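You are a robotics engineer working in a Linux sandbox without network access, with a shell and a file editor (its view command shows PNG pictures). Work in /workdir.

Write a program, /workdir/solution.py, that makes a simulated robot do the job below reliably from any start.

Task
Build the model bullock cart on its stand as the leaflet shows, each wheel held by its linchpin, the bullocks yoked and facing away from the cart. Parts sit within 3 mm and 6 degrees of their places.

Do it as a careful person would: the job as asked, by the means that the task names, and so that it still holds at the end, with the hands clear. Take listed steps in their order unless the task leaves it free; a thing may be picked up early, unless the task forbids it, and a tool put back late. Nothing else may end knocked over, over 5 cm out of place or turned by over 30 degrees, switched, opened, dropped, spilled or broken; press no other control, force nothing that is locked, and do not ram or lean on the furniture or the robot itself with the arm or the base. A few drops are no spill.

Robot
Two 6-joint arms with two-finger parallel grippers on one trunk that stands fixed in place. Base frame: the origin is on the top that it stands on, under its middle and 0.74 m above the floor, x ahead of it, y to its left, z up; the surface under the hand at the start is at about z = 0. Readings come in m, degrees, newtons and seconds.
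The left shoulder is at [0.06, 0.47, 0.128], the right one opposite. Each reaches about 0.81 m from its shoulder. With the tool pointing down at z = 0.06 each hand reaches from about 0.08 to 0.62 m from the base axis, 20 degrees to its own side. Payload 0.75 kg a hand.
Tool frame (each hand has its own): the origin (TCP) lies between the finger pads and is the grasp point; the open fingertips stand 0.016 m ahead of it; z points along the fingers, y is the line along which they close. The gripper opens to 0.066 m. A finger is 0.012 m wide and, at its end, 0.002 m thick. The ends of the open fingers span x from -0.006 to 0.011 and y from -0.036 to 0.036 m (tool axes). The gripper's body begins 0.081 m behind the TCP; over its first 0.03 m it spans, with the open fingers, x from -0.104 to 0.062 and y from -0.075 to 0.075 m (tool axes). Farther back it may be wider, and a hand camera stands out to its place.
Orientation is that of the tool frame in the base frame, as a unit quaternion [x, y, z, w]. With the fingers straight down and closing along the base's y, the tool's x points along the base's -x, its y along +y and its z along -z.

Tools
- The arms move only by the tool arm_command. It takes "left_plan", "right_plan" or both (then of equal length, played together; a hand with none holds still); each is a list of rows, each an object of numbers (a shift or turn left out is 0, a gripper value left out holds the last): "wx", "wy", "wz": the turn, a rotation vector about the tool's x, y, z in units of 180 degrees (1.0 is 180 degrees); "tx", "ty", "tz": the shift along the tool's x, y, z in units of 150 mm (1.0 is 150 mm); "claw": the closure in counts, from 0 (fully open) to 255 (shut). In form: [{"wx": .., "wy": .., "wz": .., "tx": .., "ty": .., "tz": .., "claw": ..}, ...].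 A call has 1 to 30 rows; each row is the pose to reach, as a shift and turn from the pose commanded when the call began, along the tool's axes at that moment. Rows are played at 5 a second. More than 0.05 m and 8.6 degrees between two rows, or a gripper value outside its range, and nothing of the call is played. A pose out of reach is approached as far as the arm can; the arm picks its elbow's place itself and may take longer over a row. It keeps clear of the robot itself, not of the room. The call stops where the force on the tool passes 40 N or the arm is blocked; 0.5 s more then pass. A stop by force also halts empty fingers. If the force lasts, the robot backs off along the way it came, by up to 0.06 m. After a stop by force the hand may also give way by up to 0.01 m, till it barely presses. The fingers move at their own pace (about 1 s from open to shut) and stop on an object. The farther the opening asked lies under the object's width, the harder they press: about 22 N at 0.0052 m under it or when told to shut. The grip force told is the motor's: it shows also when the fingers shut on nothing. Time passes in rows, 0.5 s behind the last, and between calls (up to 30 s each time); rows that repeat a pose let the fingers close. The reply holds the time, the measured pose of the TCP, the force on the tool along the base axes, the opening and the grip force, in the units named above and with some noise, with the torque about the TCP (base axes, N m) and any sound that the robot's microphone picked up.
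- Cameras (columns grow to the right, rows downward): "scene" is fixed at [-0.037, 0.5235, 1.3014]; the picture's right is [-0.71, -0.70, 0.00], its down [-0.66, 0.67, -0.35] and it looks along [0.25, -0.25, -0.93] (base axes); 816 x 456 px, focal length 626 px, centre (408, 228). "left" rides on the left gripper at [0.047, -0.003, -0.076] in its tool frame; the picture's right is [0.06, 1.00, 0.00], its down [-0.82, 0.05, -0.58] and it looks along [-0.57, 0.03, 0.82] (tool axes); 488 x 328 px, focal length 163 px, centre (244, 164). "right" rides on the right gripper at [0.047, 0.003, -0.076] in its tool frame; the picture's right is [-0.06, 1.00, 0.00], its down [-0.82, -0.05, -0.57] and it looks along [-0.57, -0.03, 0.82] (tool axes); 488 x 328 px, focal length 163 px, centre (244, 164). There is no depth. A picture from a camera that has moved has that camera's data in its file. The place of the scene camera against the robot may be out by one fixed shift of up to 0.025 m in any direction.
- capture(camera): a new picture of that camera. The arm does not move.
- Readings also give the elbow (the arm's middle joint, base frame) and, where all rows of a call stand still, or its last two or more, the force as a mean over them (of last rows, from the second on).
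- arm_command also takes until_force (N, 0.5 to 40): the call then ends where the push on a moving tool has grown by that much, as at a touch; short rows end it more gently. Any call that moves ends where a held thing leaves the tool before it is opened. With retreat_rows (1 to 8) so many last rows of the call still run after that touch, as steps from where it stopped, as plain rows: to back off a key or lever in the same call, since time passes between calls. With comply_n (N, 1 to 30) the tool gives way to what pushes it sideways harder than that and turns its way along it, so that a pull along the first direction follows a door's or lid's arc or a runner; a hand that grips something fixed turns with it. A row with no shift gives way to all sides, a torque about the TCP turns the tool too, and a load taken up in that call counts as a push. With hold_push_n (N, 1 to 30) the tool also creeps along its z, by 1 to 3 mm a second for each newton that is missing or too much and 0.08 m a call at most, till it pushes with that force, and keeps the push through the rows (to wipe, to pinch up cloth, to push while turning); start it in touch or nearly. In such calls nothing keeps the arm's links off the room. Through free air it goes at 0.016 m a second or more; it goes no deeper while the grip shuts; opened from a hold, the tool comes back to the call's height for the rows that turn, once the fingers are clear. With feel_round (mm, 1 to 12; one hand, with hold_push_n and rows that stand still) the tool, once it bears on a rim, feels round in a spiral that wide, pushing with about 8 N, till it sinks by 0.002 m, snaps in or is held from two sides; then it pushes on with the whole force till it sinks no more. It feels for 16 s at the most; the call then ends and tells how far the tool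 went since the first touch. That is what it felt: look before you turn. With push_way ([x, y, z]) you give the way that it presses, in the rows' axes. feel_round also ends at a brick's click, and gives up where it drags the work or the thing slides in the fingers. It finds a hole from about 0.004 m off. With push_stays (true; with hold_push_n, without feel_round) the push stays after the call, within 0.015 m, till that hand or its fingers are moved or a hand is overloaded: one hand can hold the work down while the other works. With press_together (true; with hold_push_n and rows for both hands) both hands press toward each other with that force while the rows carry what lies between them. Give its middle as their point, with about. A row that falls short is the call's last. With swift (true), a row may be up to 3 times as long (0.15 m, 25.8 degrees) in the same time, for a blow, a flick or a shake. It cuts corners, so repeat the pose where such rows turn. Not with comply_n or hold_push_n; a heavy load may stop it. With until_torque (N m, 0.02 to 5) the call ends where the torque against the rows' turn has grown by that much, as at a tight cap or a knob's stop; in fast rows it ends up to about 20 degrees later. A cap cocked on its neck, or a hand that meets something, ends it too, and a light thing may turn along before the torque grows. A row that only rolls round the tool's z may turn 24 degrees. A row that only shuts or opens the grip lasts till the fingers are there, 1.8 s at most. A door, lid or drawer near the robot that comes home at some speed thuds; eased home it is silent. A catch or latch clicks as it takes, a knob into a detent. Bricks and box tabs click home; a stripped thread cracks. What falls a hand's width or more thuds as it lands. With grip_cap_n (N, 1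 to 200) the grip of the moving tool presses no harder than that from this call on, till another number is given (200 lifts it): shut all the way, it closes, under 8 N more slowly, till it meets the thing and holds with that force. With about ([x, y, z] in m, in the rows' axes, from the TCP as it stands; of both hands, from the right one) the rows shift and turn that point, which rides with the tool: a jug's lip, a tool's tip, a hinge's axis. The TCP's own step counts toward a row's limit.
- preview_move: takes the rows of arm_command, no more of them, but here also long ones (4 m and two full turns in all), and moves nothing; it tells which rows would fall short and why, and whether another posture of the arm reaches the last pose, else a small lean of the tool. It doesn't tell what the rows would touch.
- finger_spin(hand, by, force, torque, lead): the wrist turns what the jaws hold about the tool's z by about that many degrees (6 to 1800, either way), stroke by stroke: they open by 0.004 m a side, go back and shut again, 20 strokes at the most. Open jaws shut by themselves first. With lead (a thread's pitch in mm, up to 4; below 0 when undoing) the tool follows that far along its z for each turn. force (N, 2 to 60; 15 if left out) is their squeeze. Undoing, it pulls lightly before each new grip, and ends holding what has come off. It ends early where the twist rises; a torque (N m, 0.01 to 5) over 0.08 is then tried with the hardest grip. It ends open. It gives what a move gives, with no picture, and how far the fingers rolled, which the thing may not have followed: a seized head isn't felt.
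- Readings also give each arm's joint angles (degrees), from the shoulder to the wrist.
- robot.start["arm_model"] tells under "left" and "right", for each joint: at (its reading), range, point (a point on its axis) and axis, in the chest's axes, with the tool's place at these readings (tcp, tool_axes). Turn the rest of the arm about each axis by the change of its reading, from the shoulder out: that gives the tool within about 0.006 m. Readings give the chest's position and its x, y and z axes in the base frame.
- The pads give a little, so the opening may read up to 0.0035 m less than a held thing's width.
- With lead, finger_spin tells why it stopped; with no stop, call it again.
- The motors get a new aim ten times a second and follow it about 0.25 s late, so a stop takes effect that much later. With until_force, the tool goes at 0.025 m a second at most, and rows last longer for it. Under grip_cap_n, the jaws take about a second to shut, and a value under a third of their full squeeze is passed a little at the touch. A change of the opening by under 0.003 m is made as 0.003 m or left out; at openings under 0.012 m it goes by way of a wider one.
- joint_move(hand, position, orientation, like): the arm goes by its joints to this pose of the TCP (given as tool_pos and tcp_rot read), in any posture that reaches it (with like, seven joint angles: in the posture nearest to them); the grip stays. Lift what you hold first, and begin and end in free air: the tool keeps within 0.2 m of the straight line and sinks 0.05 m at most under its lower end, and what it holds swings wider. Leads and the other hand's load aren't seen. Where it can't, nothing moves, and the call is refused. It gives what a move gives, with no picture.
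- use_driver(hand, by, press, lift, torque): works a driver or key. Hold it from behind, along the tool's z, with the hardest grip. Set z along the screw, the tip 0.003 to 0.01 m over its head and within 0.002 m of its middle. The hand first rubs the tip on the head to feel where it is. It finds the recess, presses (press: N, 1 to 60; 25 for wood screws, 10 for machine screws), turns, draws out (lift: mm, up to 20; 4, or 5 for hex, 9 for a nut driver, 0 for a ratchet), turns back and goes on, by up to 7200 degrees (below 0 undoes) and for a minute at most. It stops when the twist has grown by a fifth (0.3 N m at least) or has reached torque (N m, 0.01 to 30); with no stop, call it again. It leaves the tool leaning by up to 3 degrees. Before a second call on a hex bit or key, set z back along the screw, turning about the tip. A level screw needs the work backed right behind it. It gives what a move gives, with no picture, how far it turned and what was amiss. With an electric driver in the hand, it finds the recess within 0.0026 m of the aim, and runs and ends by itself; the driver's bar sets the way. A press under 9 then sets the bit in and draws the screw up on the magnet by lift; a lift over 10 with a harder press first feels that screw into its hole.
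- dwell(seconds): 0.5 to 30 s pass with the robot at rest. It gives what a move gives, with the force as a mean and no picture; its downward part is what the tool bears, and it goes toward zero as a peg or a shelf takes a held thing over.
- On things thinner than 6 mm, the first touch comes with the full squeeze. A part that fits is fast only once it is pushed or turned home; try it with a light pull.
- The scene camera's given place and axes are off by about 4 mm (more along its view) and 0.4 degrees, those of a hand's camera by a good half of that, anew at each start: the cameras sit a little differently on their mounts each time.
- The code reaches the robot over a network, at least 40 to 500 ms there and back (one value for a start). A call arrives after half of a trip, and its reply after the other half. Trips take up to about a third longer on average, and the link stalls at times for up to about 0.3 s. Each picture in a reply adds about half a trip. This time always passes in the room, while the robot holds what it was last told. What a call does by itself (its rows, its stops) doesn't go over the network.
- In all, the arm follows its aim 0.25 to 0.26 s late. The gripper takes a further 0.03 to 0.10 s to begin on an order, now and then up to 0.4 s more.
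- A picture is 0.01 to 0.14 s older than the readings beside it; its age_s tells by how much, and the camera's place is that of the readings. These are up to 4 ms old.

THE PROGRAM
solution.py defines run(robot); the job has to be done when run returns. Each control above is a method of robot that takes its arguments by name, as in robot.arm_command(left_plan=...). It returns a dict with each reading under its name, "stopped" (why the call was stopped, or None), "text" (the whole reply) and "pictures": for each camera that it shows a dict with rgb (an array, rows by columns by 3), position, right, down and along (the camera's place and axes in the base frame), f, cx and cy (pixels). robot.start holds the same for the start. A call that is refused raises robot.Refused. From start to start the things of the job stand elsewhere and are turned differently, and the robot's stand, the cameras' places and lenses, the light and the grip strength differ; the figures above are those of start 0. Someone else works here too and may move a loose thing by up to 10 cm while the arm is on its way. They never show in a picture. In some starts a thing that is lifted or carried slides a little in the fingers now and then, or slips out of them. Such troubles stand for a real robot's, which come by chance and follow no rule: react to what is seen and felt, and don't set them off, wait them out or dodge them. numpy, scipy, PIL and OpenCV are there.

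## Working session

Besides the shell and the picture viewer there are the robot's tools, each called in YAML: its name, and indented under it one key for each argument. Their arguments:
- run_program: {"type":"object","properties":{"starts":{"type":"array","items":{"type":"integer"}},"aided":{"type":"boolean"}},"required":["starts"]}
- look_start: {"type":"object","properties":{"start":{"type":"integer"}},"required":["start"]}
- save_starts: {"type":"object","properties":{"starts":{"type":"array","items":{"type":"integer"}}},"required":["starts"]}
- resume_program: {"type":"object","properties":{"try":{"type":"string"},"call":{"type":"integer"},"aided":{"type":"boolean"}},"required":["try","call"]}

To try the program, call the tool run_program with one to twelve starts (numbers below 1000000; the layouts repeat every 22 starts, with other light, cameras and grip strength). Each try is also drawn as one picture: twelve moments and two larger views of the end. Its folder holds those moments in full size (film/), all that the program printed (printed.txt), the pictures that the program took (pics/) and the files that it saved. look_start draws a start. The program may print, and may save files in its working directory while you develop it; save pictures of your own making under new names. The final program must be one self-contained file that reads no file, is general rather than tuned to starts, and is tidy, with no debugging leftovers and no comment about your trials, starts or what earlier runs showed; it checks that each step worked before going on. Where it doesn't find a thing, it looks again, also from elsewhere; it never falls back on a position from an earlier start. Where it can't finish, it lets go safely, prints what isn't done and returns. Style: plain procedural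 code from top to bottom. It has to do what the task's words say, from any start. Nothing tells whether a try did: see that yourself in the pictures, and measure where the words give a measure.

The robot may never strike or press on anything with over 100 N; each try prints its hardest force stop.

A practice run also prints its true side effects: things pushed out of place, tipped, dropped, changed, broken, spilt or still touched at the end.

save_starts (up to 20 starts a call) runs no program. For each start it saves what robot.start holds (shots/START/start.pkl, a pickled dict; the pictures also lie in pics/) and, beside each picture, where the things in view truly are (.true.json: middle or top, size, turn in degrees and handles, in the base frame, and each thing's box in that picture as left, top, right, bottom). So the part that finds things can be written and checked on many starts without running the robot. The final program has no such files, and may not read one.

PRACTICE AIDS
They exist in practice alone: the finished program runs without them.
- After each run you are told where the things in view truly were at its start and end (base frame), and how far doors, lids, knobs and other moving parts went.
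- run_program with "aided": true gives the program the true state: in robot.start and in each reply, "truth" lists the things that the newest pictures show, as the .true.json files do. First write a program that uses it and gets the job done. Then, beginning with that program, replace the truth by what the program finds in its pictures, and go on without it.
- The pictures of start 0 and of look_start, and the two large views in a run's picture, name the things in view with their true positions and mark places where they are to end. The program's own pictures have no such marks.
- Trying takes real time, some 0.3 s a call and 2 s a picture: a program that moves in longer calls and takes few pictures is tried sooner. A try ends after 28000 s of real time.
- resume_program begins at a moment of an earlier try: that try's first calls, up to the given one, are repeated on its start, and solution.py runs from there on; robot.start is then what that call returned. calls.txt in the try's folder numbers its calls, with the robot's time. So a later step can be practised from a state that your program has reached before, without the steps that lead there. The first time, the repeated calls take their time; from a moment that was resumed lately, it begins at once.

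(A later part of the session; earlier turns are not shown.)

View /workdir/w/s0_scene.png

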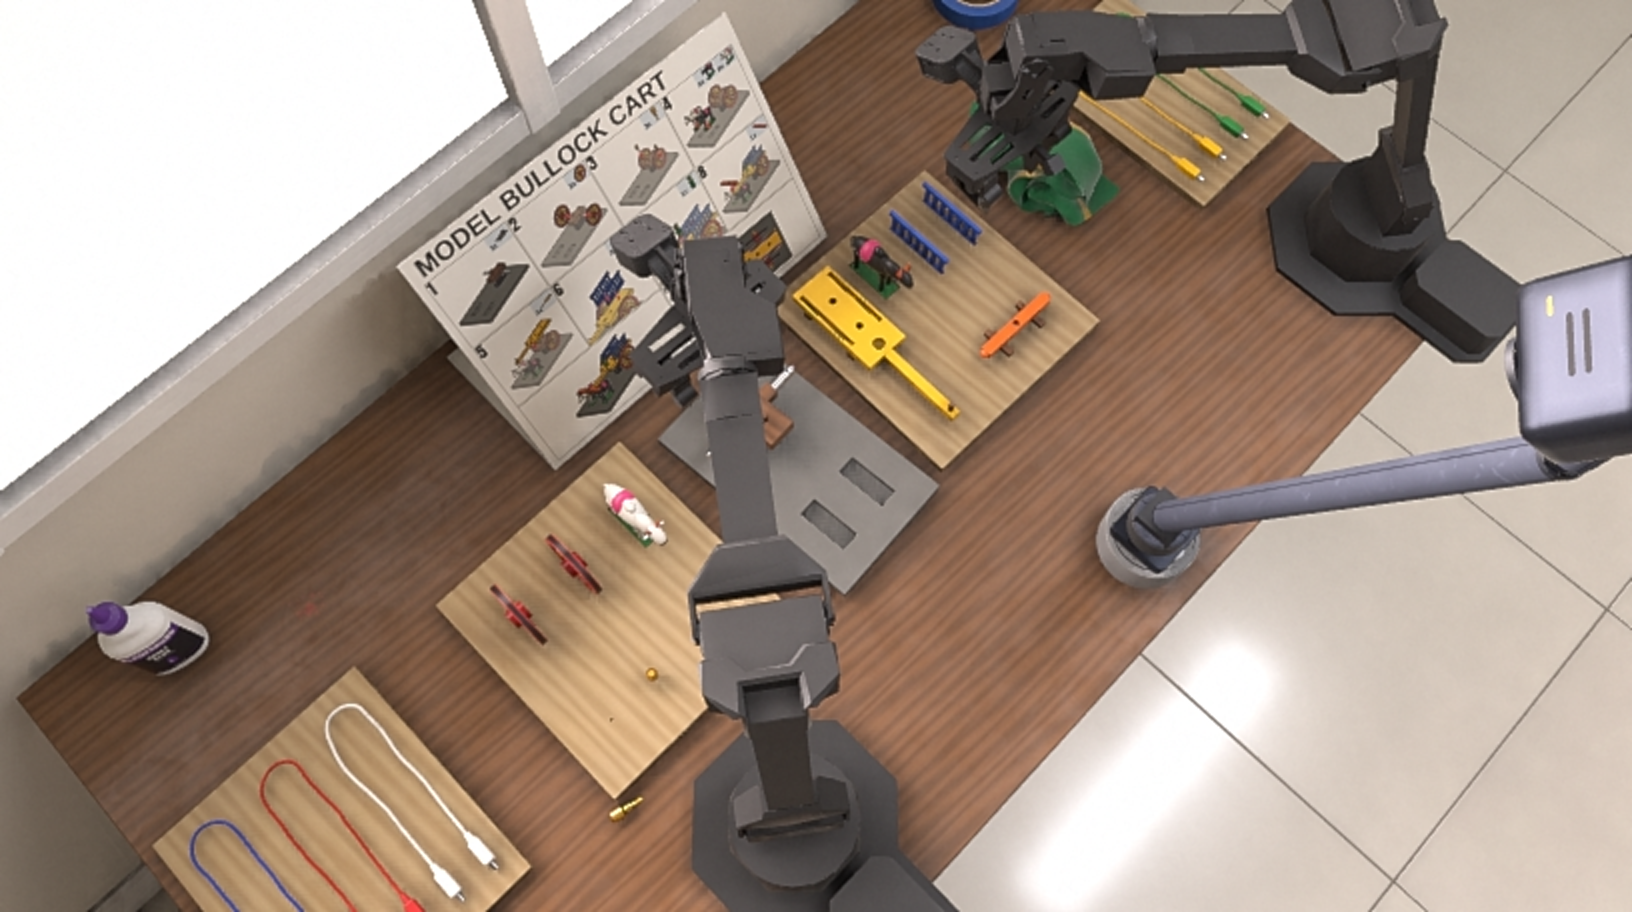

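View /workdir/w/s0_left.png

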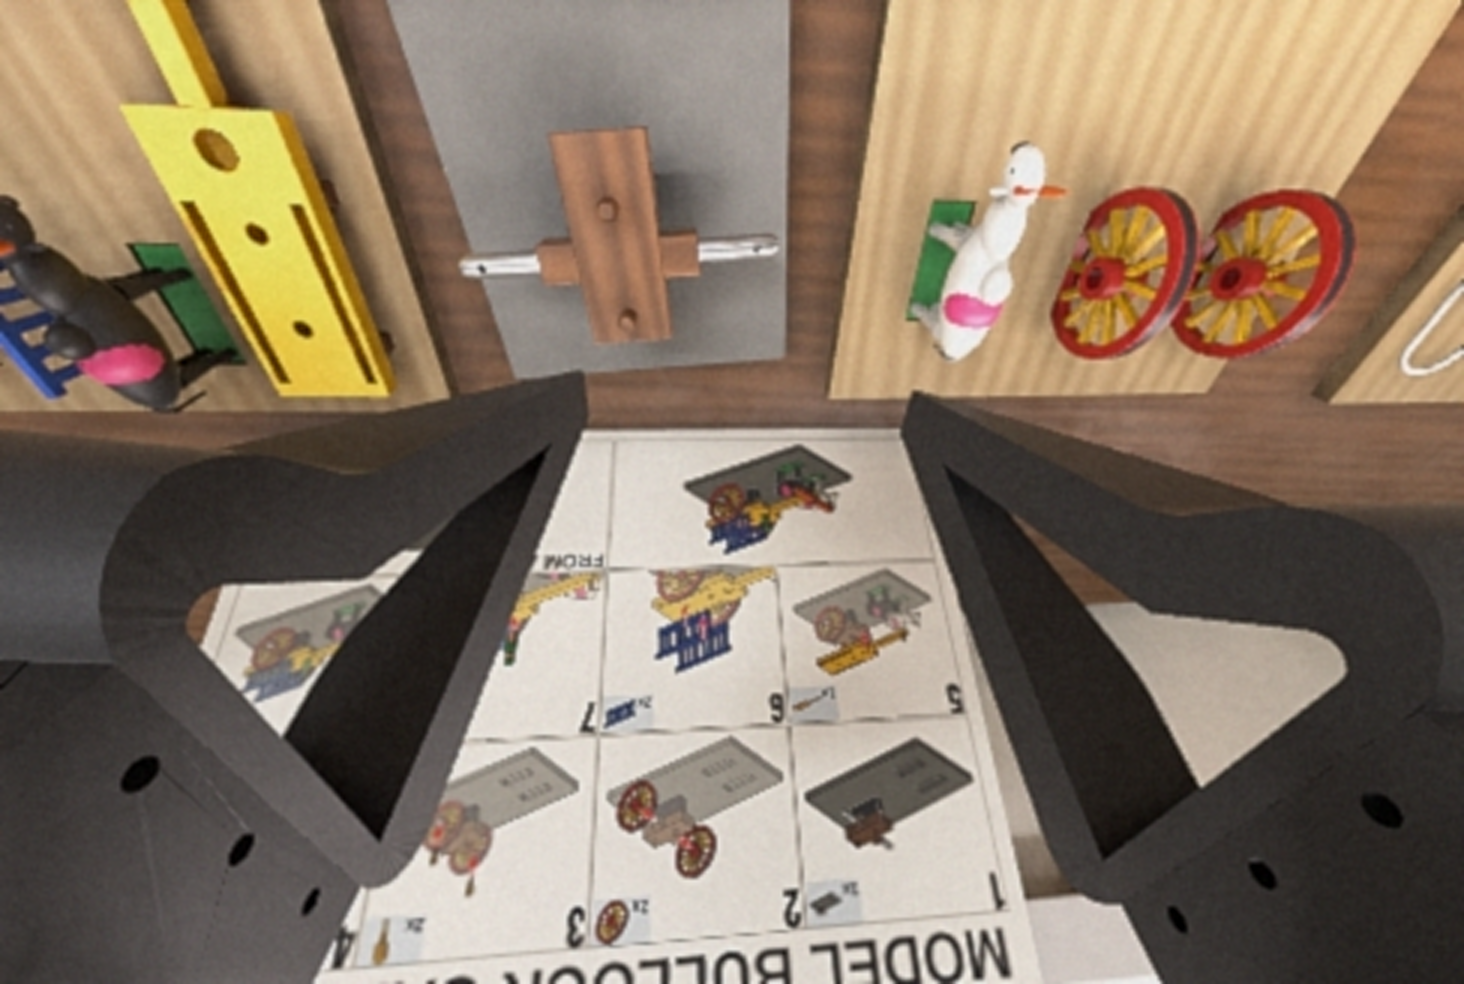

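```bash
cd /workdir; cat > w/tab.py <<'E'
import json,glob,sys,pickle
for s in range(22):
    try: d=pickle.load(open(f'shots/{s}/start.pkl','rb'))
    except: continue
    th={}
    for c in ['scene','left','right']:
        for t in json.load(open(f'shots/{s}/pics/000_{c}.true.json'))['things']:
            th[(t['name'],tuple(t['centre']))]=t
    print('== start',s,'L',d['left_tool_pos'],'R',d['right_tool_pos'],'cam',d['pictures']['scene']['position'],d['pictures']['scene']['f'],d['pictures']['left']['f'],d['pictures']['right']['f'],d['chest position'])
    for k in sorted(th):
        t=th[k]
        print('   ',t['name'].ljust(24),t['centre'],t.get('size'),t.get('yaw'),t.get('tilt'),t.get('foot_top_z'))
E
python3 w/tab.py | head -330
```

```text
== start 0 L [0.3903, 0.2436, 0.2206] R [0.3362, -0.1056, 0.2195] cam [-0.037   0.5235  1.3014] 626.4 163.3 163.3 [0.0001, 0.0, 0.1281]
    black toy bullock        [0.417, -0.027, 0.047] [0.024, 0.09, 0.085] -91.0 0 [0.004, 0.089]
    brass linchpin           [0.191, 0.578, 0.006] [0.012, 0.012, 0.037] 168.0 90 [0.0, 0.012]
    brass linchpin           [0.265, 0.47, 0.023] [0.012, 0.012, 0.037] -90.0 0 [0.004, 0.041]
    cart bed                 [0.354, 0.04, 0.035] [0.056, 0.231, 0.026] -91.0 0 [0.022, 0.048]
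    cart body board          [0.347, -0.04, 0.011] [0.26, 0.28, 0.022] -91.0 0 [0.0, 0.022]
    cart leaflet             [0.607, 0.179, 0.133] [0.42, 0.193, 0.265] -91.0 0 [0.0, 0.265]
    cart side rail           [0.415, -0.142, 0.026] [0.005, 0.092, 0.043] -91.0 0 [0.004, 0.047]
    cart side rail           [0.416, -0.087, 0.026] [0.005, 0.092, 0.043] -91.0 0 [0.004, 0.047]
    cart stand               [0.328, 0.199, 0.04] [0.16, 0.27, 0.079] -86.0 0 [0.0, 0.079]
    cart wheel               [0.405, 0.45, 0.044] [0.079, 0.079, 0.02] 0.0 90 [0.004, 0.083]
    cart wheel               [0.405, 0.525, 0.044] [0.079, 0.079, 0.02] 0.0 90 [0.004, 0.083]
    cart wheel board         [0.345, 0.45, 0.007] [0.26, 0.28, 0.014] -90.0 0 [0.0, 0.014]
    cart yoke                [0.266, -0.088, 0.027] [0.1, 0.013, 0.01] -91.0 0 [0.022, 0.032]
    green cloth              [0.388, -0.278, 0.024] None None None None
    white toy bullock        [0.394, 0.37, 0.047] [0.024, 0.09, 0.085] -90.0 0 [0.004, 0.089]
    yellow plug              [0.259, -0.392, 0.02] [0.012, 0.012, 0.048] -90.0 90 [0.014, 0.026]
== start 1 L [0.3624, 0.2065, 0.2207] R [0.3279, -0.13, 0.2197] cam [-0.0549 -0.2731  0.8047] 626.4 163.3 163.3 [-0.0, -0.0001, 0.1281]
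    black toy bullock        [0.399, -0.047, 0.047] [0.024, 0.09, 0.085] -94.0 0 [0.004, 0.089]
    brass linchpin           [0.194, 0.403, 0.006] [0.012, 0.012, 0.037] -180.0 90 [0.0, 0.012]
    brass linchpin           [0.215, 0.528, 0.023] [0.012, 0.012, 0.037] -164.0 1 [0.004, 0.041]
    cart bed                 [0.339, 0.022, 0.035] [0.056, 0.231, 0.026] -94.0 0 [0.022, 0.048]
    cart body board          [0.329, -0.057, 0.011] [0.26, 0.28, 0.022] -94.0 0 [0.0, 0.022]
    cart leaflet             [0.603, 0.222, 0.133] [0.42, 0.193, 0.265] -92.0 0 [0.0, 0.265]
    cart side rail           [0.392, -0.162, 0.026] [0.005, 0.092, 0.043] -94.0 0 [0.004, 0.047]
    cart side rail           [0.396, -0.107, 0.026] [0.005, 0.092, 0.043] -94.0 0 [0.004, 0.047]
    cart stand               [0.306, 0.19, 0.04] [0.16, 0.27, 0.079] -95.0 0 [0.0, 0.079]
    cart wheel               [0.405, 0.45, 0.044] [0.079, 0.079, 0.02] 0.0 90 [0.004, 0.083]
    cart wheel               [0.405, 0.525, 0.044] [0.079, 0.079, 0.02] 0.0 90 [0.004, 0.083]
    cart wheel board         [0.345, 0.45, 0.007] [0.26, 0.28, 0.014] -90.0 0 [0.0, 0.014]
    cart yoke                [0.246, -0.102, 0.027] [0.1, 0.013, 0.01] -94.0 0 [0.022, 0.032]
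    green cloth              [0.388, -0.278, 0.024] None None None None
    green peg doll           [0.219, 0.594, 0.021] [0.014, 0.014, 0.041] -124.0 0 [0.0, 0.041]
    white toy bullock        [0.394, 0.37, 0.047] [0.024, 0.09, 0.085] -90.0 0 [0.004, 0.089]
== start 2 L [0.325, 0.137, 0.2205] R [0.3387, -0.0965, 0.22] cam [-0.154  -0.5158  0.3451] 626.4 163.3 163.3 [-0.0, -0.0, 0.1281]
    black toy bullock        [0.41, -0.056, 0.047] [0.024, 0.09, 0.085] -89.0 0 [0.004, 0.089]
    brass linchpin           [0.195, 0.461, 0.006] [0.012, 0.012, 0.037] 5.0 90 [-0.001, 0.013]
    brass linchpin           [0.209, 0.56, 0.02] [0.012, 0.012, 0.037] -42.0 90 [0.012, 0.028]
    cart bed                 [0.344, 0.008, 0.035] [0.056, 0.231, 0.026] -89.0 0 [0.022, 0.048]
    cart body board          [0.34, -0.072, 0.011] [0.26, 0.28, 0.022] -89.0 0 [0.0, 0.022]
    cart leaflet             [0.605, 0.2, 0.133] [0.42, 0.193, 0.265] -90.0 0 [0.0, 0.265]
    cart side rail           [0.411, -0.116, 0.026] [0.005, 0.092, 0.043] -89.0 0 [0.004, 0.047]
    cart side rail           [0.412, -0.171, 0.026] [0.005, 0.092, 0.043] -89.0 0 [0.004, 0.047]
    cart stand               [0.316, 0.207, 0.04] [0.16, 0.27, 0.079] -85.0 0 [0.0, 0.079]
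    cart wheel               [0.405, 0.45, 0.044] [0.079, 0.079, 0.02] 0.0 90 [0.004, 0.083]
    cart wheel               [0.405, 0.525, 0.044] [0.079, 0.079, 0.02] 0.0 90 [0.004, 0.083]
    cart yoke                [0.261, -0.123, 0.027] [0.1, 0.013, 0.01] -89.0 0 [0.022, 0.032]
    green cloth              [0.388, -0.278, 0.024] None None None None
    green peg doll           [0.233, 0.616, 0.021] [0.014, 0.014, 0.041] 3.0 0 [0.0, 0.041]
    white toy bullock        [0.394, 0.37, 0.047] [0.024, 0.09, 0.085] -90.0 0 [0.004, 0.089]
    yellow plug              [0.259, -0.392, 0.02] [0.012, 0.012, 0.048] -90.0 90 [0.014, 0.026]
== start 3 L [0.3668, 0.1991, 0.2204] R [0.3329, -0.1154, 0.2203] cam [-0.5489  1.6086  1.5757] 626.4 163.3 163.3 [0.0, 0.0, 0.1281]
    black toy bullock        [0.374, -0.052, 0.047] [0.024, 0.09, 0.085] -89.0 0 [0.004, 0.089]
    cart bed                 [0.308, 0.012, 0.035] [0.056, 0.231, 0.026] -89.0 0 [0.022, 0.048]
    cart body board          [0.304, -0.068, 0.011] [0.26, 0.28, 0.022] -89.0 0 [0.0, 0.022]
    cart leaflet             [0.6, 0.144, 0.133] [0.42, 0.193, 0.265] -91.0 0 [0.0, 0.265]
    cart side rail           [0.375, -0.167, 0.026] [0.005, 0.092, 0.043] -89.0 0 [0.004, 0.047]
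    cart side rail           [0.375, -0.112, 0.026] [0.005, 0.092, 0.043] -89.0 0 [0.004, 0.047]
    cart stand               [0.325, 0.208, 0.04] [0.16, 0.27, 0.079] -83.0 0 [0.0, 0.079]
    cart wheel               [0.405, 0.45, 0.044] [0.079, 0.079, 0.02] 0.0 90 [0.004, 0.083]
    cart wheel               [0.405, 0.525, 0.044] [0.079, 0.079, 0.02] 0.0 90 [0.004, 0.083]
    cart wheel board         [0.345, 0.45, 0.007] [0.26, 0.28, 0.014] -90.0 0 [0.0, 0.014]
    cart yoke                [0.225, -0.118, 0.027] [0.1, 0.013, 0.01] -89.0 0 [0.022, 0.032]
    green cloth              [0.388, -0.278, 0.024] None None None None
    green peg doll           [0.398, 0.641, 0.021] [0.014, 0.014, 0.041] 108.0 0 [0.0, 0.041]
    white toy bullock        [0.394, 0.37, 0.047] [0.024, 0.09, 0.085] -90.0 0 [0.004, 0.089]
    yellow lead              [0.381, -0.413, 0.016] None None None None
    yellow plug              [0.259, -0.392, 0.02] [0.012, 0.012, 0.048] -90.0 90 [0.014, 0.026]
== start 4 L [0.3276, 0.1278, 0.2201] R [0.3331, -0.1163, 0.2203] cam [0.06   0.9491 0.5913] 511.3 163.3 163.3 [0.0001, -0.0, 0.128]
    black toy bullock        [0.407, -0.046, 0.047] [0.024, 0.09, 0.085] -88.0 0 [0.004, 0.089]
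    brass linchpin           [0.191, 0.495, 0.006] [0.012, 0.012, 0.037] 173.0 90 [0.0, 0.012]
    brass linchpin           [0.292, 0.599, 0.006] [0.012, 0.012, 0.037] 34.0 90 [0.0, 0.012]
    cart bed                 [0.34, 0.017, 0.035] [0.056, 0.231, 0.026] -88.0 0 [0.022, 0.048]
    cart body board          [0.338, -0.063, 0.011] [0.26, 0.28, 0.022] -88.0 0 [0.0, 0.022]
    cart leaflet             [0.607, 0.204, 0.133] [0.42, 0.193, 0.265] -91.0 0 [0.0, 0.265]
    cart side rail           [0.409, -0.106, 0.026] [0.005, 0.092, 0.043] -88.0 0 [0.004, 0.047]
    cart side rail           [0.411, -0.161, 0.026] [0.005, 0.092, 0.043] -88.0 0 [0.004, 0.047]
    cart stand               [0.344, 0.19, 0.04] [0.16, 0.27, 0.079] -95.0 0 [0.0, 0.079]
    cart wheel               [0.405, 0.45, 0.044] [0.079, 0.079, 0.02] 0.0 90 [0.004, 0.083]
    cart wheel               [0.405, 0.525, 0.044] [0.079, 0.079, 0.02] 0.0 90 [0.004, 0.083]
    cart yoke                [0.26, -0.115, 0.027] [0.1, 0.013, 0.01] -88.0 0 [0.022, 0.032]
    green cloth              [0.388, -0.278, 0.024] None None None None
    green peg doll           [0.194, 0.544, 0.021] [0.014, 0.014, 0.041] 98.0 0 [0.0, 0.041]
    white toy bullock        [0.394, 0.37, 0.047] [0.024, 0.09, 0.085] -90.0 0 [0.004, 0.089]
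    yellow plug              [0.259, -0.392, 0.02] [0.012, 0.012, 0.048] -90.0 90 [0.014, 0.026]
== start 5 L [0.3314, 0.1194, 0.2198] R [0.3213, -0.1446, 0.22] cam [-0.0468  0.8493  1.1165] 622.3 163.3 163.3 [-0.0002, 0.0001, 0.1278]
    black toy bullock        [0.353, -0.08, 0.047] [0.024, 0.09, 0.085] -79.0 0 [0.004, 0.089]
    brass linchpin           [0.174, 0.415, 0.006] [0.012, 0.012, 0.037] 142.0 90 [0.0, 0.012]
    brass linchpin           [0.247, 0.537, 0.006] [0.012, 0.012, 0.037] -101.0 90 [-0.001, 0.013]
    cart bed                 [0.277, -0.029, 0.035] [0.056, 0.231, 0.026] -79.0 0 [0.022, 0.048]
    cart body board          [0.287, -0.108, 0.011] [0.26, 0.28, 0.022] -79.0 0 [0.0, 0.022]
    cart leaflet             [0.601, 0.113, 0.133] [0.42, 0.193, 0.265] -90.0 0 [0.0, 0.265]
    cart side rail           [0.365, -0.139, 0.026] [0.005, 0.092, 0.043] -79.0 0 [0.004, 0.047]
    cart side rail           [0.375, -0.193, 0.026] [0.005, 0.092, 0.043] -79.0 0 [0.004, 0.047]
    cart stand               [0.335, 0.168, 0.04] [0.16, 0.27, 0.079] -88.0 0 [0.0, 0.079]
    cart wheel               [0.405, 0.4, 0.044] [0.079, 0.079, 0.02] 0.0 90 [0.004, 0.083]
    cart wheel               [0.405, 0.475, 0.044] [0.079, 0.079, 0.02] 0.0 90 [0.004, 0.083]
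    cart wheel board         [0.345, 0.4, 0.007] [0.26, 0.28, 0.014] -90.0 0 [0.0, 0.014]
    cart yoke                [0.218, -0.172, 0.027] [0.1, 0.013, 0.01] -79.0 0 [0.022, 0.032]
    green cloth              [0.388, -0.328, 0.024] None None None None
    green peg doll           [0.39, 0.543, 0.021] [0.014, 0.014, 0.041] 131.0 0 [0.0, 0.041]
    white toy bullock        [0.394, 0.32, 0.047] [0.024, 0.09, 0.085] -90.0 0 [0.004, 0.089]
== start 6 L [0.3314, 0.1204, 0.22] R [0.3603, -0.2103, 0.2208] cam [-0.3807 -0.4473  0.9922] 626.4 163.3 163.3 [0.0, 0.0001, 0.1279]
    black toy bullock        [0.392, -0.097, 0.047] [0.024, 0.09, 0.085] -88.0 0 [0.004, 0.089]
    brass linchpin           [0.195, 0.435, 0.006] [0.012, 0.012, 0.037] -10.0 90 [0.0, 0.012]
    brass linchpin           [0.215, 0.569, 0.006] [0.012, 0.012, 0.037] -89.0 90 [0.0, 0.012]
    cart bed                 [0.326, -0.034, 0.035] [0.056, 0.231, 0.026] -88.0 0 [0.022, 0.048]
    cart body board          [0.324, -0.115, 0.011] [0.26, 0.28, 0.022] -88.0 0 [0.0, 0.022]
    cart leaflet             [0.605, 0.15, 0.133] [0.42, 0.193, 0.265] -90.0 0 [0.0, 0.265]
    cart side rail           [0.395, -0.157, 0.026] [0.005, 0.092, 0.043] -88.0 0 [0.004, 0.047]
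    cart side rail           [0.396, -0.212, 0.026] [0.005, 0.092, 0.043] -88.0 0 [0.004, 0.047]
    cart stand               [0.322, 0.146, 0.04] [0.16, 0.27, 0.079] -90.0 0 [0.0, 0.079]
    cart wheel               [0.405, 0.4, 0.044] [0.079, 0.079, 0.02] 0.0 90 [0.004, 0.083]
    cart wheel               [0.405, 0.475, 0.044] [0.079, 0.079, 0.02] 0.0 90 [0.004, 0.083]
    cart yoke                [0.245, -0.167, 0.027] [0.1, 0.013, 0.01] -88.0 0 [0.022, 0.032]
    green cloth              [0.388, -0.328, 0.024] None None None None
    green peg doll           [0.266, 0.593, 0.021] [0.014, 0.014, 0.041] 29.0 0 [0.0, 0.041]
    white toy bullock        [0.394, 0.32, 0.047] [0.024, 0.09, 0.085] -90.0 0 [0.004, 0.089]
    yellow plug              [0.259, -0.442, 0.02] [0.012, 0.012, 0.048] -90.0 90 [0.014, 0.026]
== start 7 L [0.3677, 0.1968, 0.2203] R [0.3294, -0.1262, 0.2626] cam [0.0327 0.8884 0.7164] 436.7 163.3 163.3 [-0.0, 0.0, 0.128]
    black toy bullock        [0.404, -0.042, 0.047] [0.024, 0.09, 0.085] -86.0 0 [0.004, 0.089]
    brass linchpin           [0.19, 0.601, 0.006] [0.012, 0.012, 0.037] -143.0 90 [0.0, 0.012]
    brass linchpin           [0.265, 0.47, 0.023] [0.012, 0.012, 0.037] -90.0 0 [0.004, 0.041]
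    cart bed                 [0.335, 0.018, 0.035] [0.056, 0.231, 0.026] -86.0 0 [0.022, 0.048]
    cart body board          [0.336, -0.062, 0.011] [0.26, 0.28, 0.022] -86.0 0 [0.0, 0.022]
    cart leaflet             [0.601, 0.168, 0.133] [0.42, 0.193, 0.265] -89.0 0 [0.0, 0.265]
    cart side rail           [0.408, -0.102, 0.026] [0.005, 0.092, 0.043] -86.0 0 [0.004, 0.047]
    cart side rail           [0.412, -0.157, 0.026] [0.005, 0.092, 0.043] -86.0 0 [0.004, 0.047]
    cart stand               [0.315, 0.193, 0.04] [0.16, 0.27, 0.079] -89.0 0 [0.0, 0.079]
    cart wheel               [0.405, 0.45, 0.044] [0.079, 0.079, 0.02] 0.0 90 [0.004, 0.083]
    cart wheel               [0.405, 0.525, 0.044] [0.079, 0.079, 0.02] 0.0 90 [0.004, 0.083]
    cart wheel board         [0.345, 0.45, 0.007] [0.26, 0.28, 0.014] -90.0 0 [0.0, 0.014]
    cart yoke                [0.259, -0.117, 0.027] [0.1, 0.013, 0.01] -86.0 0 [0.022, 0.032]
    green cloth              [0.388, -0.278, 0.024] None None None None
    green peg doll           [0.295, 0.631, 0.021] [0.014, 0.014, 0.041] -43.0 0 [0.0, 0.041]
    white toy bullock        [0.394, 0.37, 0.047] [0.024, 0.09, 0.085] -90.0 0 [0.004, 0.089]
== start 8 L [0.3025, 0.1827, 0.2626] R [0.2695, -0.1013, 0.2755] cam [-0.31   -0.7778  1.3017] 626.4 163.3 163.3 [0.0, 0.0002, 0.1281]
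    black toy bullock        [0.393, -0.03, 0.047] [0.024, 0.09, 0.085] -84.0 0 [0.004, 0.089]
    brass linchpin           [0.258, 0.465, 0.023] [0.012, 0.012, 0.037] -89.0 0 [0.004, 0.041]
    brass linchpin           [0.31, 0.524, 0.02] [0.012, 0.012, 0.037] -15.0 2 [0.001, 0.038]
    cart bed                 [0.322, 0.028, 0.035] [0.056, 0.231, 0.026] -84.0 0 [0.022, 0.048]
    cart body board          [0.326, -0.052, 0.011] [0.26, 0.28, 0.022] -84.0 0 [0.0, 0.022]
    cart leaflet             [0.603, 0.141, 0.133] [0.42, 0.193, 0.265] -90.0 0 [0.0, 0.265]
    cart side rail           [0.4, -0.089, 0.026] [0.005, 0.092, 0.043] -84.0 0 [0.004, 0.047]
    cart side rail           [0.406, -0.144, 0.026] [0.005, 0.092, 0.043] -84.0 0 [0.004, 0.047]
    cart stand               [0.313, 0.203, 0.04] [0.16, 0.27, 0.079] -95.0 0 [0.0, 0.079]
    cart wheel               [0.397, 0.523, 0.044] [0.079, 0.079, 0.02] 1.0 90 [0.004, 0.083]
    cart wheel               [0.399, 0.448, 0.044] [0.079, 0.079, 0.02] 1.0 90 [0.004, 0.083]
    cart wheel board         [0.339, 0.447, 0.007] [0.26, 0.28, 0.014] -89.0 0 [0.0, 0.014]
    cart yoke                [0.252, -0.11, 0.027] [0.1, 0.013, 0.01] -84.0 0 [0.022, 0.032]
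    green cloth              [0.388, -0.278, 0.024] None None None None
    green peg doll           [0.382, 0.611, 0.021] [0.014, 0.014, 0.041] -102.0 0 [0.0, 0.041]
    white toy bullock        [0.39, 0.368, 0.047] [0.024, 0.09, 0.085] -89.0 0 [0.004, 0.089]
== start 9 L [0.3277, 0.1297, 0.2201] R [0.3421, -0.0864, 0.2192] cam [0.0895 0.0127 0.9923] 498.0 163.3 163.3 [-0.0, -0.0001, 0.1282]
    black toy bullock        [0.376, -0.05, 0.047] [0.024, 0.09, 0.085] -93.0 0 [0.004, 0.089]
    brass linchpin           [0.185, 0.47, 0.006] [0.012, 0.012, 0.037] -142.0 90 [0.0, 0.012]
    cart bed                 [0.315, 0.018, 0.035] [0.056, 0.231, 0.026] -93.0 0 [0.022, 0.048]
    cart body board          [0.306, -0.061, 0.011] [0.26, 0.28, 0.022] -93.0 0 [0.0, 0.022]
< truncated lines 159-174 >
...9, 0.006] [0.012, 0.012, 0.037] 0.0 90 [0.0, 0.012]
    cart bed                 [0.357, 0.013, 0.035] [0.056, 0.231, 0.026] -90.0 0 [0.022, 0.048]
    cart body board          [0.352, -0.067, 0.011] [0.26, 0.28, 0.022] -90.0 0 [0.0, 0.022]
    cart leaflet             [0.613, 0.182, 0.133] [0.42, 0.193, 0.265] -90.0 0 [0.0, 0.265]
    cart side rail           [0.423, -0.167, 0.026] [0.005, 0.092, 0.043] -90.0 0 [0.004, 0.047]
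    cart side rail           [0.423, -0.112, 0.026] [0.005, 0.092, 0.043] -90.0 0 [0.004, 0.047]
    cart stand               [0.305, 0.194, 0.04] [0.16, 0.27, 0.079] 84.0 0 [0.0, 0.079]
    cart wheel               [0.405, 0.45, 0.044] [0.079, 0.079, 0.02] 0.0 90 [0.004, 0.083]
    cart wheel               [0.405, 0.525, 0.044] [0.079, 0.079, 0.02] 0.0 90 [0.004, 0.083]
    cart wheel board         [0.345, 0.45, 0.007] [0.26, 0.28, 0.014] -90.0 0 [0.0, 0.014]
    cart yoke                [0.273, -0.118, 0.027] [0.1, 0.013, 0.01] -90.0 0 [0.022, 0.032]
    green cloth              [0.388, -0.278, 0.024] None None None None
    green peg doll           [0.265, 0.4, 0.025] [0.014, 0.014, 0.041] -90.0 0 [0.004, 0.045]
    white toy bullock        [0.394, 0.37, 0.047] [0.024, 0.09, 0.085] -90.0 0 [0.004, 0.089]
== start 11 L [0.3036, 0.1807, 0.2541] R [0.3302, -0.1228, 0.2198] cam [-0.183   0.9674  1.0131] 622.2 163.3 163.3 [0.0001, 0.0001, 0.1279]
    black toy bullock        [0.411, -0.056, 0.047] [0.024, 0.09, 0.085] -87.0 0 [0.004, 0.089]
    brass linchpin           [0.191, 0.428, 0.006] [0.012, 0.012, 0.037] -141.0 90 [0.0, 0.012]
    brass linchpin           [0.194, 0.584, 0.006] [0.012, 0.012, 0.037] -178.0 90 [0.0, 0.012]
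    cart bed                 [0.343, 0.006, 0.035] [0.056, 0.231, 0.026] -87.0 0 [0.022, 0.048]
    cart body board          [0.342, -0.074, 0.011] [0.26, 0.28, 0.022] -87.0 0 [0.0, 0.022]
    cart leaflet             [0.605, 0.2, 0.133] [0.42, 0.193, 0.265] -90.0 0 [0.0, 0.265]
    cart side rail           [0.414, -0.115, 0.026] [0.005, 0.092, 0.043] -87.0 0 [0.004, 0.047]
    cart side rail           [0.416, -0.17, 0.026] [0.005, 0.092, 0.043] -87.0 0 [0.004, 0.047]
    cart stand               [0.327, 0.206, 0.04] [0.16, 0.27, 0.079] -84.0 0 [0.0, 0.079]
    cart wheel               [0.405, 0.45, 0.044] [0.079, 0.079, 0.02] 0.0 90 [0.004, 0.083]
    cart wheel               [0.405, 0.525, 0.044] [0.079, 0.079, 0.02] 0.0 90 [0.004, 0.083]
    cart yoke                [0.264, -0.127, 0.027] [0.1, 0.013, 0.01] -87.0 0 [0.022, 0.032]
    green cloth              [0.388, -0.278, 0.024] None None None None
    green peg doll           [0.265, 0.4, 0.025] [0.014, 0.014, 0.041] -90.0 0 [0.004, 0.045]
    white toy bullock        [0.394, 0.37, 0.047] [0.024, 0.09, 0.085] -90.0 0 [0.004, 0.089]
    yellow plug              [0.259, -0.392, 0.02] [0.012, 0.012, 0.048] -90.0 90 [0.014, 0.026]
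== start 12 L [0.3426, 0.0805, 0.2191] R [0.3675, -0.2893, 0.2218] cam [-0.3009 -0.4379  1.0824] 626.4 163.3 163.3 [-0.0001, 0.0001, 0.1281]
    black toy bullock        [0.366, -0.145, 0.047] [0.024, 0.09, 0.085] -89.0 0 [0.004, 0.089]
    brass linchpin           [0.144, 0.342, 0.006] [0.012, 0.012, 0.037] -82.0 90 [0.0, 0.012]
    brass linchpin           [0.187, 0.4, 0.006] [0.012, 0.012, 0.037] -125.0 90 [0.0, 0.012]
    cart bed                 [0.3, -0.081, 0.035] [0.056, 0.231, 0.026] -89.0 0 [0.022, 0.048]
    cart body board          [0.297, -0.162, 0.011] [0.26, 0.28, 0.022] -89.0 0 [0.0, 0.022]
    cart leaflet             [0.61, 0.075, 0.133] [0.42, 0.193, 0.265] -91.0 0 [0.0, 0.265]
    cart side rail           [0.369, -0.205, 0.026] [0.005, 0.092, 0.043] -89.0 0 [0.004, 0.047]
    cart side rail           [0.37, -0.26, 0.026] [0.005, 0.092, 0.043] -89.0 0 [0.004, 0.047]
    cart stand               [0.324, 0.093, 0.04] [0.16, 0.27, 0.079] -84.0 0 [0.0, 0.079]
    cart wheel               [0.405, 0.35, 0.044] [0.079, 0.079, 0.02] 0.0 90 [0.004, 0.083]
    cart wheel               [0.405, 0.425, 0.044] [0.079, 0.079, 0.02] 0.0 90 [0.004, 0.083]
    cart yoke                [0.219, -0.214, 0.027] [0.1, 0.013, 0.01] -89.0 0 [0.022, 0.032]
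    green cloth              [0.388, -0.378, 0.024] None None None None
    green peg doll           [0.272, 0.542, 0.021] [0.014, 0.014, 0.041] 153.0 0 [0.0, 0.041]
    white toy bullock        [0.394, 0.27, 0.047] [0.024, 0.09, 0.085] -90.0 0 [0.004, 0.089]
    yellow lead              [0.381, -0.513, 0.016] None None None None
== start 13 L [0.3156, 0.1591, 0.2872] R [0.3243, -0.138, 0.2203] cam [-0.0835  0.3742  1.3485] 626.4 163.3 163.3 [0.0002, -0.0, 0.128]
    black toy bullock        [0.416, -0.087, 0.047] [0.024, 0.09, 0.085] -90.0 0 [0.004, 0.089]
    brass linchpin           [0.186, 0.348, 0.006] [0.012, 0.012, 0.037] -1.0 90 [-0.001, 0.013]
    brass linchpin           [0.194, 0.487, 0.006] [0.012, 0.012, 0.037] -171.0 90 [0.0, 0.012]
    cart bed                 [0.352, -0.022, 0.035] [0.056, 0.231, 0.026] -90.0 0 [0.022, 0.048]
    cart body board          [0.346, -0.102, 0.011] [0.26, 0.28, 0.022] -90.0 0 [0.0, 0.022]
    cart leaflet             [0.605, 0.15, 0.133] [0.42, 0.193, 0.265] -90.0 0 [0.0, 0.265]
    cart side rail           [0.416, -0.202, 0.026] [0.005, 0.092, 0.043] -90.0 0 [0.004, 0.047]
    cart side rail           [0.416, -0.147, 0.026] [0.005, 0.092, 0.043] -90.0 0 [0.004, 0.047]
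    cart stand               [0.306, 0.157, 0.04] [0.16, 0.27, 0.079] -94.0 0 [0.0, 0.079]
    cart wheel               [0.405, 0.4, 0.044] [0.079, 0.079, 0.02] 0.0 90 [0.004, 0.083]
    cart wheel               [0.405, 0.475, 0.044] [0.079, 0.079, 0.02] 0.0 90 [0.004, 0.083]
    cart wheel board         [0.345, 0.4, 0.007] [0.26, 0.28, 0.014] -90.0 0 [0.0, 0.014]
    cart yoke                [0.266, -0.151, 0.027] [0.1, 0.013, 0.01] -90.0 0 [0.022, 0.032]
    green cloth              [0.388, -0.328, 0.024] None None None None
    green peg doll           [0.299, 0.586, 0.021] [0.014, 0.014, 0.041] -120.0 0 [0.0, 0.041]
    white toy bullock        [0.394, 0.32, 0.047] [0.024, 0.09, 0.085] -90.0 0 [0.004, 0.089]
== start 14 L [0.2984, 0.1889, 0.2867] R [0.3448, -0.0756, 0.2193] cam [-0.0225  0.9261  0.5932] 559.6 163.3 163.3 [0.0001, -0.0001, 0.1279]
    black toy bullock        [0.401, -0.025, 0.047] [0.024, 0.09, 0.085] -88.0 0 [0.004, 0.089]
    brass linchpin           [0.217, 0.465, 0.02] [0.012, 0.012, 0.037] 97.0 0 [0.001, 0.038]
    brass linchpin           [0.236, 0.608, 0.006] [0.012, 0.012, 0.037] -137.0 90 [0.0, 0.012]
    cart bed                 [0.333, 0.037, 0.035] [0.056, 0.231, 0.026] -88.0 0 [0.022, 0.048]
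    cart body board          [0.332, -0.043, 0.011] [0.26, 0.28, 0.022] -88.0 0 [0.0, 0.022]
    cart leaflet             [0.61, 0.19, 0.133] [0.42, 0.193, 0.265] -90.0 0 [0.0, 0.265]
    cart side rail           [0.403, -0.085, 0.026] [0.005, 0.092, 0.043] -88.0 0 [0.004, 0.047]
    cart side rail           [0.406, -0.14, 0.026] [0.005, 0.092, 0.043] -88.0 0 [0.004, 0.047]
    cart stand               [0.327, 0.197, 0.04] [0.16, 0.27, 0.079] -91.0 0 [0.0, 0.079]
    cart wheel               [0.393, 0.521, 0.044] [0.079, 0.079, 0.02] 1.0 90 [0.004, 0.083]
    cart wheel               [0.394, 0.446, 0.044] [0.079, 0.079, 0.02] 1.0 90 [0.004, 0.083]
    cart wheel board         [0.334, 0.445, 0.007] [0.26, 0.28, 0.014] -89.0 0 [0.0, 0.014]
    cart yoke                [0.254, -0.096, 0.027] [0.1, 0.013, 0.01] -88.0 0 [0.022, 0.032]
    green cloth              [0.388, -0.278, 0.024] None None None None
    green peg doll           [0.254, 0.395, 0.025] [0.014, 0.014, 0.041] -89.0 0 [0.004, 0.045]
    white toy bullock        [0.384, 0.366, 0.047] [0.024, 0.09, 0.085] -89.0 0 [0.004, 0.089]
== start 15 L [0.3502, 0.042, 0.2187] R [0.3568, -0.2154, 0.2208] cam [-0.066   0.827   1.1097] 626.4 163.3 163.3 [0.0, -0.0003, 0.1281]
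    black toy bullock        [0.376, -0.151, 0.047] [0.024, 0.09, 0.085] -90.0 0 [0.004, 0.089]
    brass linchpin           [0.184, 0.348, 0.006] [0.012, 0.012, 0.037] -37.0 90 [0.0, 0.012]
    brass linchpin           [0.271, 0.428, 0.023] [0.012, 0.012, 0.037] -90.0 0 [0.004, 0.041]
    cart bed                 [0.312, -0.085, 0.035] [0.056, 0.231, 0.026] -90.0 0 [0.022, 0.048]
    cart body board          [0.307, -0.165, 0.011] [0.26, 0.28, 0.022] -90.0 0 [0.0, 0.022]
    cart leaflet             [0.605, 0.1, 0.133] [0.42, 0.193, 0.265] -90.0 0 [0.0, 0.265]
    cart side rail           [0.376, -0.266, 0.026] [0.005, 0.092, 0.043] -90.0 0 [0.004, 0.047]
    cart side rail           [0.376, -0.211, 0.026] [0.005, 0.092, 0.043] -90.0 0 [0.004, 0.047]
    cart stand               [0.355, 0.108, 0.04] [0.16, 0.27, 0.079] -92.0 0 [0.0, 0.079]
    cart wheel               [0.411, 0.349, 0.044] [0.079, 0.079, 0.02] 0.0 90 [0.004, 0.083]
    cart wheel               [0.411, 0.424, 0.044] [0.079, 0.079, 0.02] 0.0 90 [0.004, 0.083]
    cart yoke                [0.226, -0.215, 0.027] [0.1, 0.013, 0.01] -90.0 0 [0.022, 0.032]
    green cloth              [0.388, -0.378, 0.024] None None None None
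    green peg doll           [0.369, 0.519, 0.021] [0.014, 0.014, 0.041] 110.0 0 [0.0, 0.041]
    white toy bullock        [0.401, 0.269, 0.047] [0.024, 0.09, 0.085] -90.0 0 [0.004, 0.089]
    yellow plug              [0.259, -0.492, 0.02] [0.012, 0.012, 0.048] -90.0 90 [0.014, 0.026]
== start 16 L [0.3394, 0.096, 0.2572] R [0.2956, -0.1924, 0.2908] cam [-0.3019  0.7174  0.9938] 626.4 163.3 163.3 [0.0, 0.0001, 0.1281]
    black toy bullock        [0.413, -0.149, 0.047] [0.024, 0.09, 0.085] -94.0 0 [0.004, 0.089]
    brass linchpin           [0.176, 0.335, 0.006] [0.012, 0.012, 0.037] -57.0 90 [0.0, 0.012]
    brass linchpin           [0.265, 0.43, 0.023] [0.012, 0.012, 0.037] -90.0 0 [0.004, 0.041]
    cart bed                 [0.353, -0.08, 0.035] [0.056, 0.231, 0.026] -94.0 0 [0.022, 0.048]
    cart body board          [0.343, -0.16, 0.011] [0.26, 0.28, 0.022] -94.0 0 [0.0, 0.022]
    cart leaflet             [0.605, 0.1, 0.133] [0.42, 0.193, 0.265] -90.0 0 [0.0, 0.265]
    cart side rail           [0.406, -0.264, 0.026] [0.005, 0.092, 0.043] -94.0 0 [0.004, 0.047]
    cart side rail           [0.41, -0.209, 0.026] [0.005, 0.092, 0.043] -94.0 0 [0.004, 0.047]
    cart stand               [0.316, 0.101, 0.04] [0.16, 0.27, 0.079] -94.0 0 [0.0, 0.079]
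    cart wheel               [0.405, 0.35, 0.044] [0.079, 0.079, 0.02] 0.0 90 [0.004, 0.083]
    cart wheel               [0.405, 0.425, 0.044] [0.079, 0.079, 0.02] 0.0 90 [0.004, 0.083]
    cart wheel board         [0.345, 0.35, 0.007] [0.26, 0.28, 0.014] -90.0 0 [0.0, 0.014]
    cart yoke                [0.26, -0.204, 0.027] [0.1, 0.013, 0.01] -94.0 0 [0.022, 0.032]
    green cloth              [0.388, -0.378, 0.024] None None None None
    green peg doll           [0.265, 0.3, 0.025] [0.014, 0.014, 0.041] -90.0 0 [0.004, 0.045]
    white toy bullock        [0.394, 0.27, 0.047] [0.024, 0.09, 0.085] -90.0 0 [0.004, 0.089]
== start 17 L [0.3493, 0.2296, 0.2535] R [0.3351, -0.1108, 0.2425] cam [-0.183  -0.3037  1.1678] 626.4 163.3 163.3 [-0.0001, -0.0002, 0.1281]
    black toy bullock        [0.402, -0.024, 0.047] [0.024, 0.09, 0.085] -93.0 0 [0.004, 0.089]
    brass linchpin           [0.206, 0.532, 0.02] [0.012, 0.012, 0.037] -178.0 0 [0.001, 0.038]
    brass linchpin           [0.245, 0.397, 0.02] [0.012, 0.012, 0.037] 134.0 90 [0.013, 0.027]
    cart bed                 [0.341, 0.045, 0.035] [0.056, 0.231, 0.026] -93.0 0 [0.022, 0.048]
    cart body board          [0.332, -0.035, 0.011] [0.26, 0.28, 0.022] -93.0 0 [0.0, 0.022]
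    cart leaflet             [0.603, 0.252, 0.133] [0.42, 0.193, 0.265] -89.0 0 [0.0, 0.265]
    cart side rail           [0.396, -0.139, 0.026] [0.005, 0.092, 0.043] -93.0 0 [0.004, 0.047]
    cart side rail           [0.4, -0.084, 0.026] [0.005, 0.092, 0.043] -93.0 0 [0.004, 0.047]
    cart stand               [0.333, 0.206, 0.04] [0.16, 0.27, 0.079] -90.0 0 [0.0, 0.079]
    cart wheel               [0.369, 0.44, 0.044] [0.079, 0.079, 0.02] -3.0 90 [0.004, 0.083]
    cart wheel               [0.374, 0.514, 0.044] [0.079, 0.079, 0.02] -3.0 90 [0.004, 0.083]
    cart wheel board         [0.309, 0.444, 0.007] [0.26, 0.28, 0.014] -94.0 0 [0.0, 0.014]
    cart yoke                [0.25, -0.08, 0.027] [0.1, 0.013, 0.01] -93.0 0 [0.022, 0.032]
    green cloth              [0.388, -0.278, 0.024] None None None None
    green peg doll           [0.363, 0.65, 0.021] [0.014, 0.014, 0.041] -80.0 0 [0.0, 0.041]
    white toy bullock        [0.354, 0.36, 0.047] [0.024, 0.09, 0.085] -93.0 0 [0.004, 0.089]
== start 18 L [0.3692, 0.1945, 0.2209] R [0.3423, -0.0868, 0.2406] cam [-0.1605 -0.2145  0.7796] 626.4 163.3 163.3 [-0.0002, -0.0, 0.128]
    black toy bullock        [0.397, -0.059, 0.047] [0.024, 0.09, 0.085] -93.0 0 [0.004, 0.089]
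    brass linchpin           [0.204, 0.505, 0.02] [0.012, 0.012, 0.037] 90.0 90 [0.013, 0.027]
    brass linchpin           [0.219, 0.604, 0.006] [0.012, 0.012, 0.037] -91.0 90 [0.0, 0.012]
    cart bed                 [0.336, 0.009, 0.035] [0.056, 0.231, 0.026] -93.0 0 [0.022, 0.048]
    cart body board          [0.326, -0.07, 0.011] [0.26, 0.28, 0.022] -93.0 0 [0.0, 0.022]
    cart leaflet             [0.603, 0.213, 0.133] [0.42, 0.193, 0.265] -91.0 0 [0.0, 0.265]
    cart side rail           [0.391, -0.174, 0.026] [0.005, 0.092, 0.043] -93.0 0 [0.004, 0.047]
    cart side rail           [0.394, -0.119, 0.026] [0.005, 0.092, 0.043] -93.0 0 [0.004, 0.047]
    cart stand               [0.342, 0.2, 0.04] [0.16, 0.27, 0.079] -80.0 0 [0.0, 0.079]
    cart wheel               [0.405, 0.45, 0.044] [0.079, 0.079, 0.02] 0.0 90 [0.004, 0.083]
    cart wheel               [0.405, 0.525, 0.044] [0.079, 0.079, 0.02] 0.0 90 [0.004, 0.083]
    cart wheel board         [0.345, 0.45, 0.007] [0.26, 0.28, 0.014] -90.0 0 [0.0, 0.014]
    cart yoke                [0.244, -0.115, 0.027] [0.1, 0.013, 0.01] -93.0 0 [0.022, 0.032]
    green cloth              [0.388, -0.278, 0.024] None None None None
    green peg doll           [0.265, 0.4, 0.025] [0.014, 0.014, 0.041] -90.0 0 [0.004, 0.045]
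    white toy bullock        [0.394, 0.37, 0.047] [0.024, 0.09, 0.085] -90.0 0 [0.004, 0.089]
== start 19 L [0.2932, 0.1975, 0.2847] R [0.3242, -0.1396, 0.2579] cam [ 0.0072 -0.3819  0.7318] 541.8 163.3 163.3 [0.0, 0.0001, 0.1281]
    black toy bullock        [0.386, -0.04, 0.047] [0.024, 0.09, 0.085] -82.0 0 [0.004, 0.089]
    brass linchpin           [0.186, 0.409, 0.006] [0.012, 0.012, 0.037] 177.0 90 [0.0, 0.012]
    brass linchpin           [0.235, 0.595, 0.006] [0.012, 0.012, 0.037] 81.0 90 [0.0, 0.012]
    cart bed                 [0.313, 0.015, 0.035] [0.056, 0.231, 0.026] -82.0 0 [0.022, 0.048]
    cart body board          [0.319, -0.065, 0.011] [0.26, 0.28, 0.022] -82.0 0 [0.0, 0.022]
    cart leaflet             [0.6, 0.165, 0.133] [0.42, 0.193, 0.265] -90.0 0 [0.0, 0.265]
```

save_starts:
  starts: [20,21,22,23,24,25,26,27,28,29,30,31,32,33,34,35,36,37,38,39]

```text
shots/20: start.pkl, pics/000_scene.true.json, pics/000_right.true.json, pics/000_left.true.json
shots/21: start.pkl, pics/000_scene.true.json, pics/000_right.true.json, pics/000_left.true.json
shots/22: start.pkl, pics/000_scene.true.json, pics/000_right.true.json, pics/000_left.true.json
shots/23: start.pkl, pics/000_scene.true.json, pics/000_right.true.json, pics/000_left.true.json
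shots/24: start.pkl, pics/000_scene.true.json, pics/000_right.true.json, pics/000_left.true.json
shots/25: start.pkl, pics/000_scene.true.json, pics/000_right.true.json, pics/000_left.true.json
shots/26: start.pkl, pics/000_scene.true.json, pics/000_right.true.json, pics/000_left.true.json
shots/27: start.pkl, pics/000_scene.true.json, pics/000_right.true.json, pics/000_left.true.json
shots/28: start.pkl, pics/000_scene.true.json, pics/000_right.true.json, pics/000_left.true.json
shots/29: start.pkl, pics/000_scene.true.json, pics/000_right.true.json, pics/000_left.true.json
shots/30: start.pkl, pics/000_scene.true.json, pics/000_right.true.json, pics/000_left.true.json
shots/31: start.pkl, pics/000_scene.true.json, pics/000_right.true.json, pics/000_left.true.json
shots/32: start.pkl, pics/000_scene.true.json, pics/000_right.true.json, pics/000_left.true.json
shots/33: start.pkl, pics/000_scene.true.json, pics/000_right.true.json, pics/000_left.true.json
shots/34: start.pkl, pics/000_scene.true.json, pics/000_right.true.json, pics/000_left.true.json
shots/35: start.pkl, pics/000_scene.true.json, pics/000_right.true.json, pics/000_left.true.json
shots/36: start.pkl, pics/000_scene.true.json, pics/000_right.true.json, pics/000_left.true.json
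shots/37: start.pkl, pics/000_scene.true.json, pics/000_right.true.json, pics/000_left.true.json
shots/38: start.pkl, pics/000_scene.true.json, pics/000_right.true.json, pics/000_left.true.json
shots/39: start.pkl, pics/000_scene.true.json, pics/000_right.true.json, pics/000_left.true.json
```

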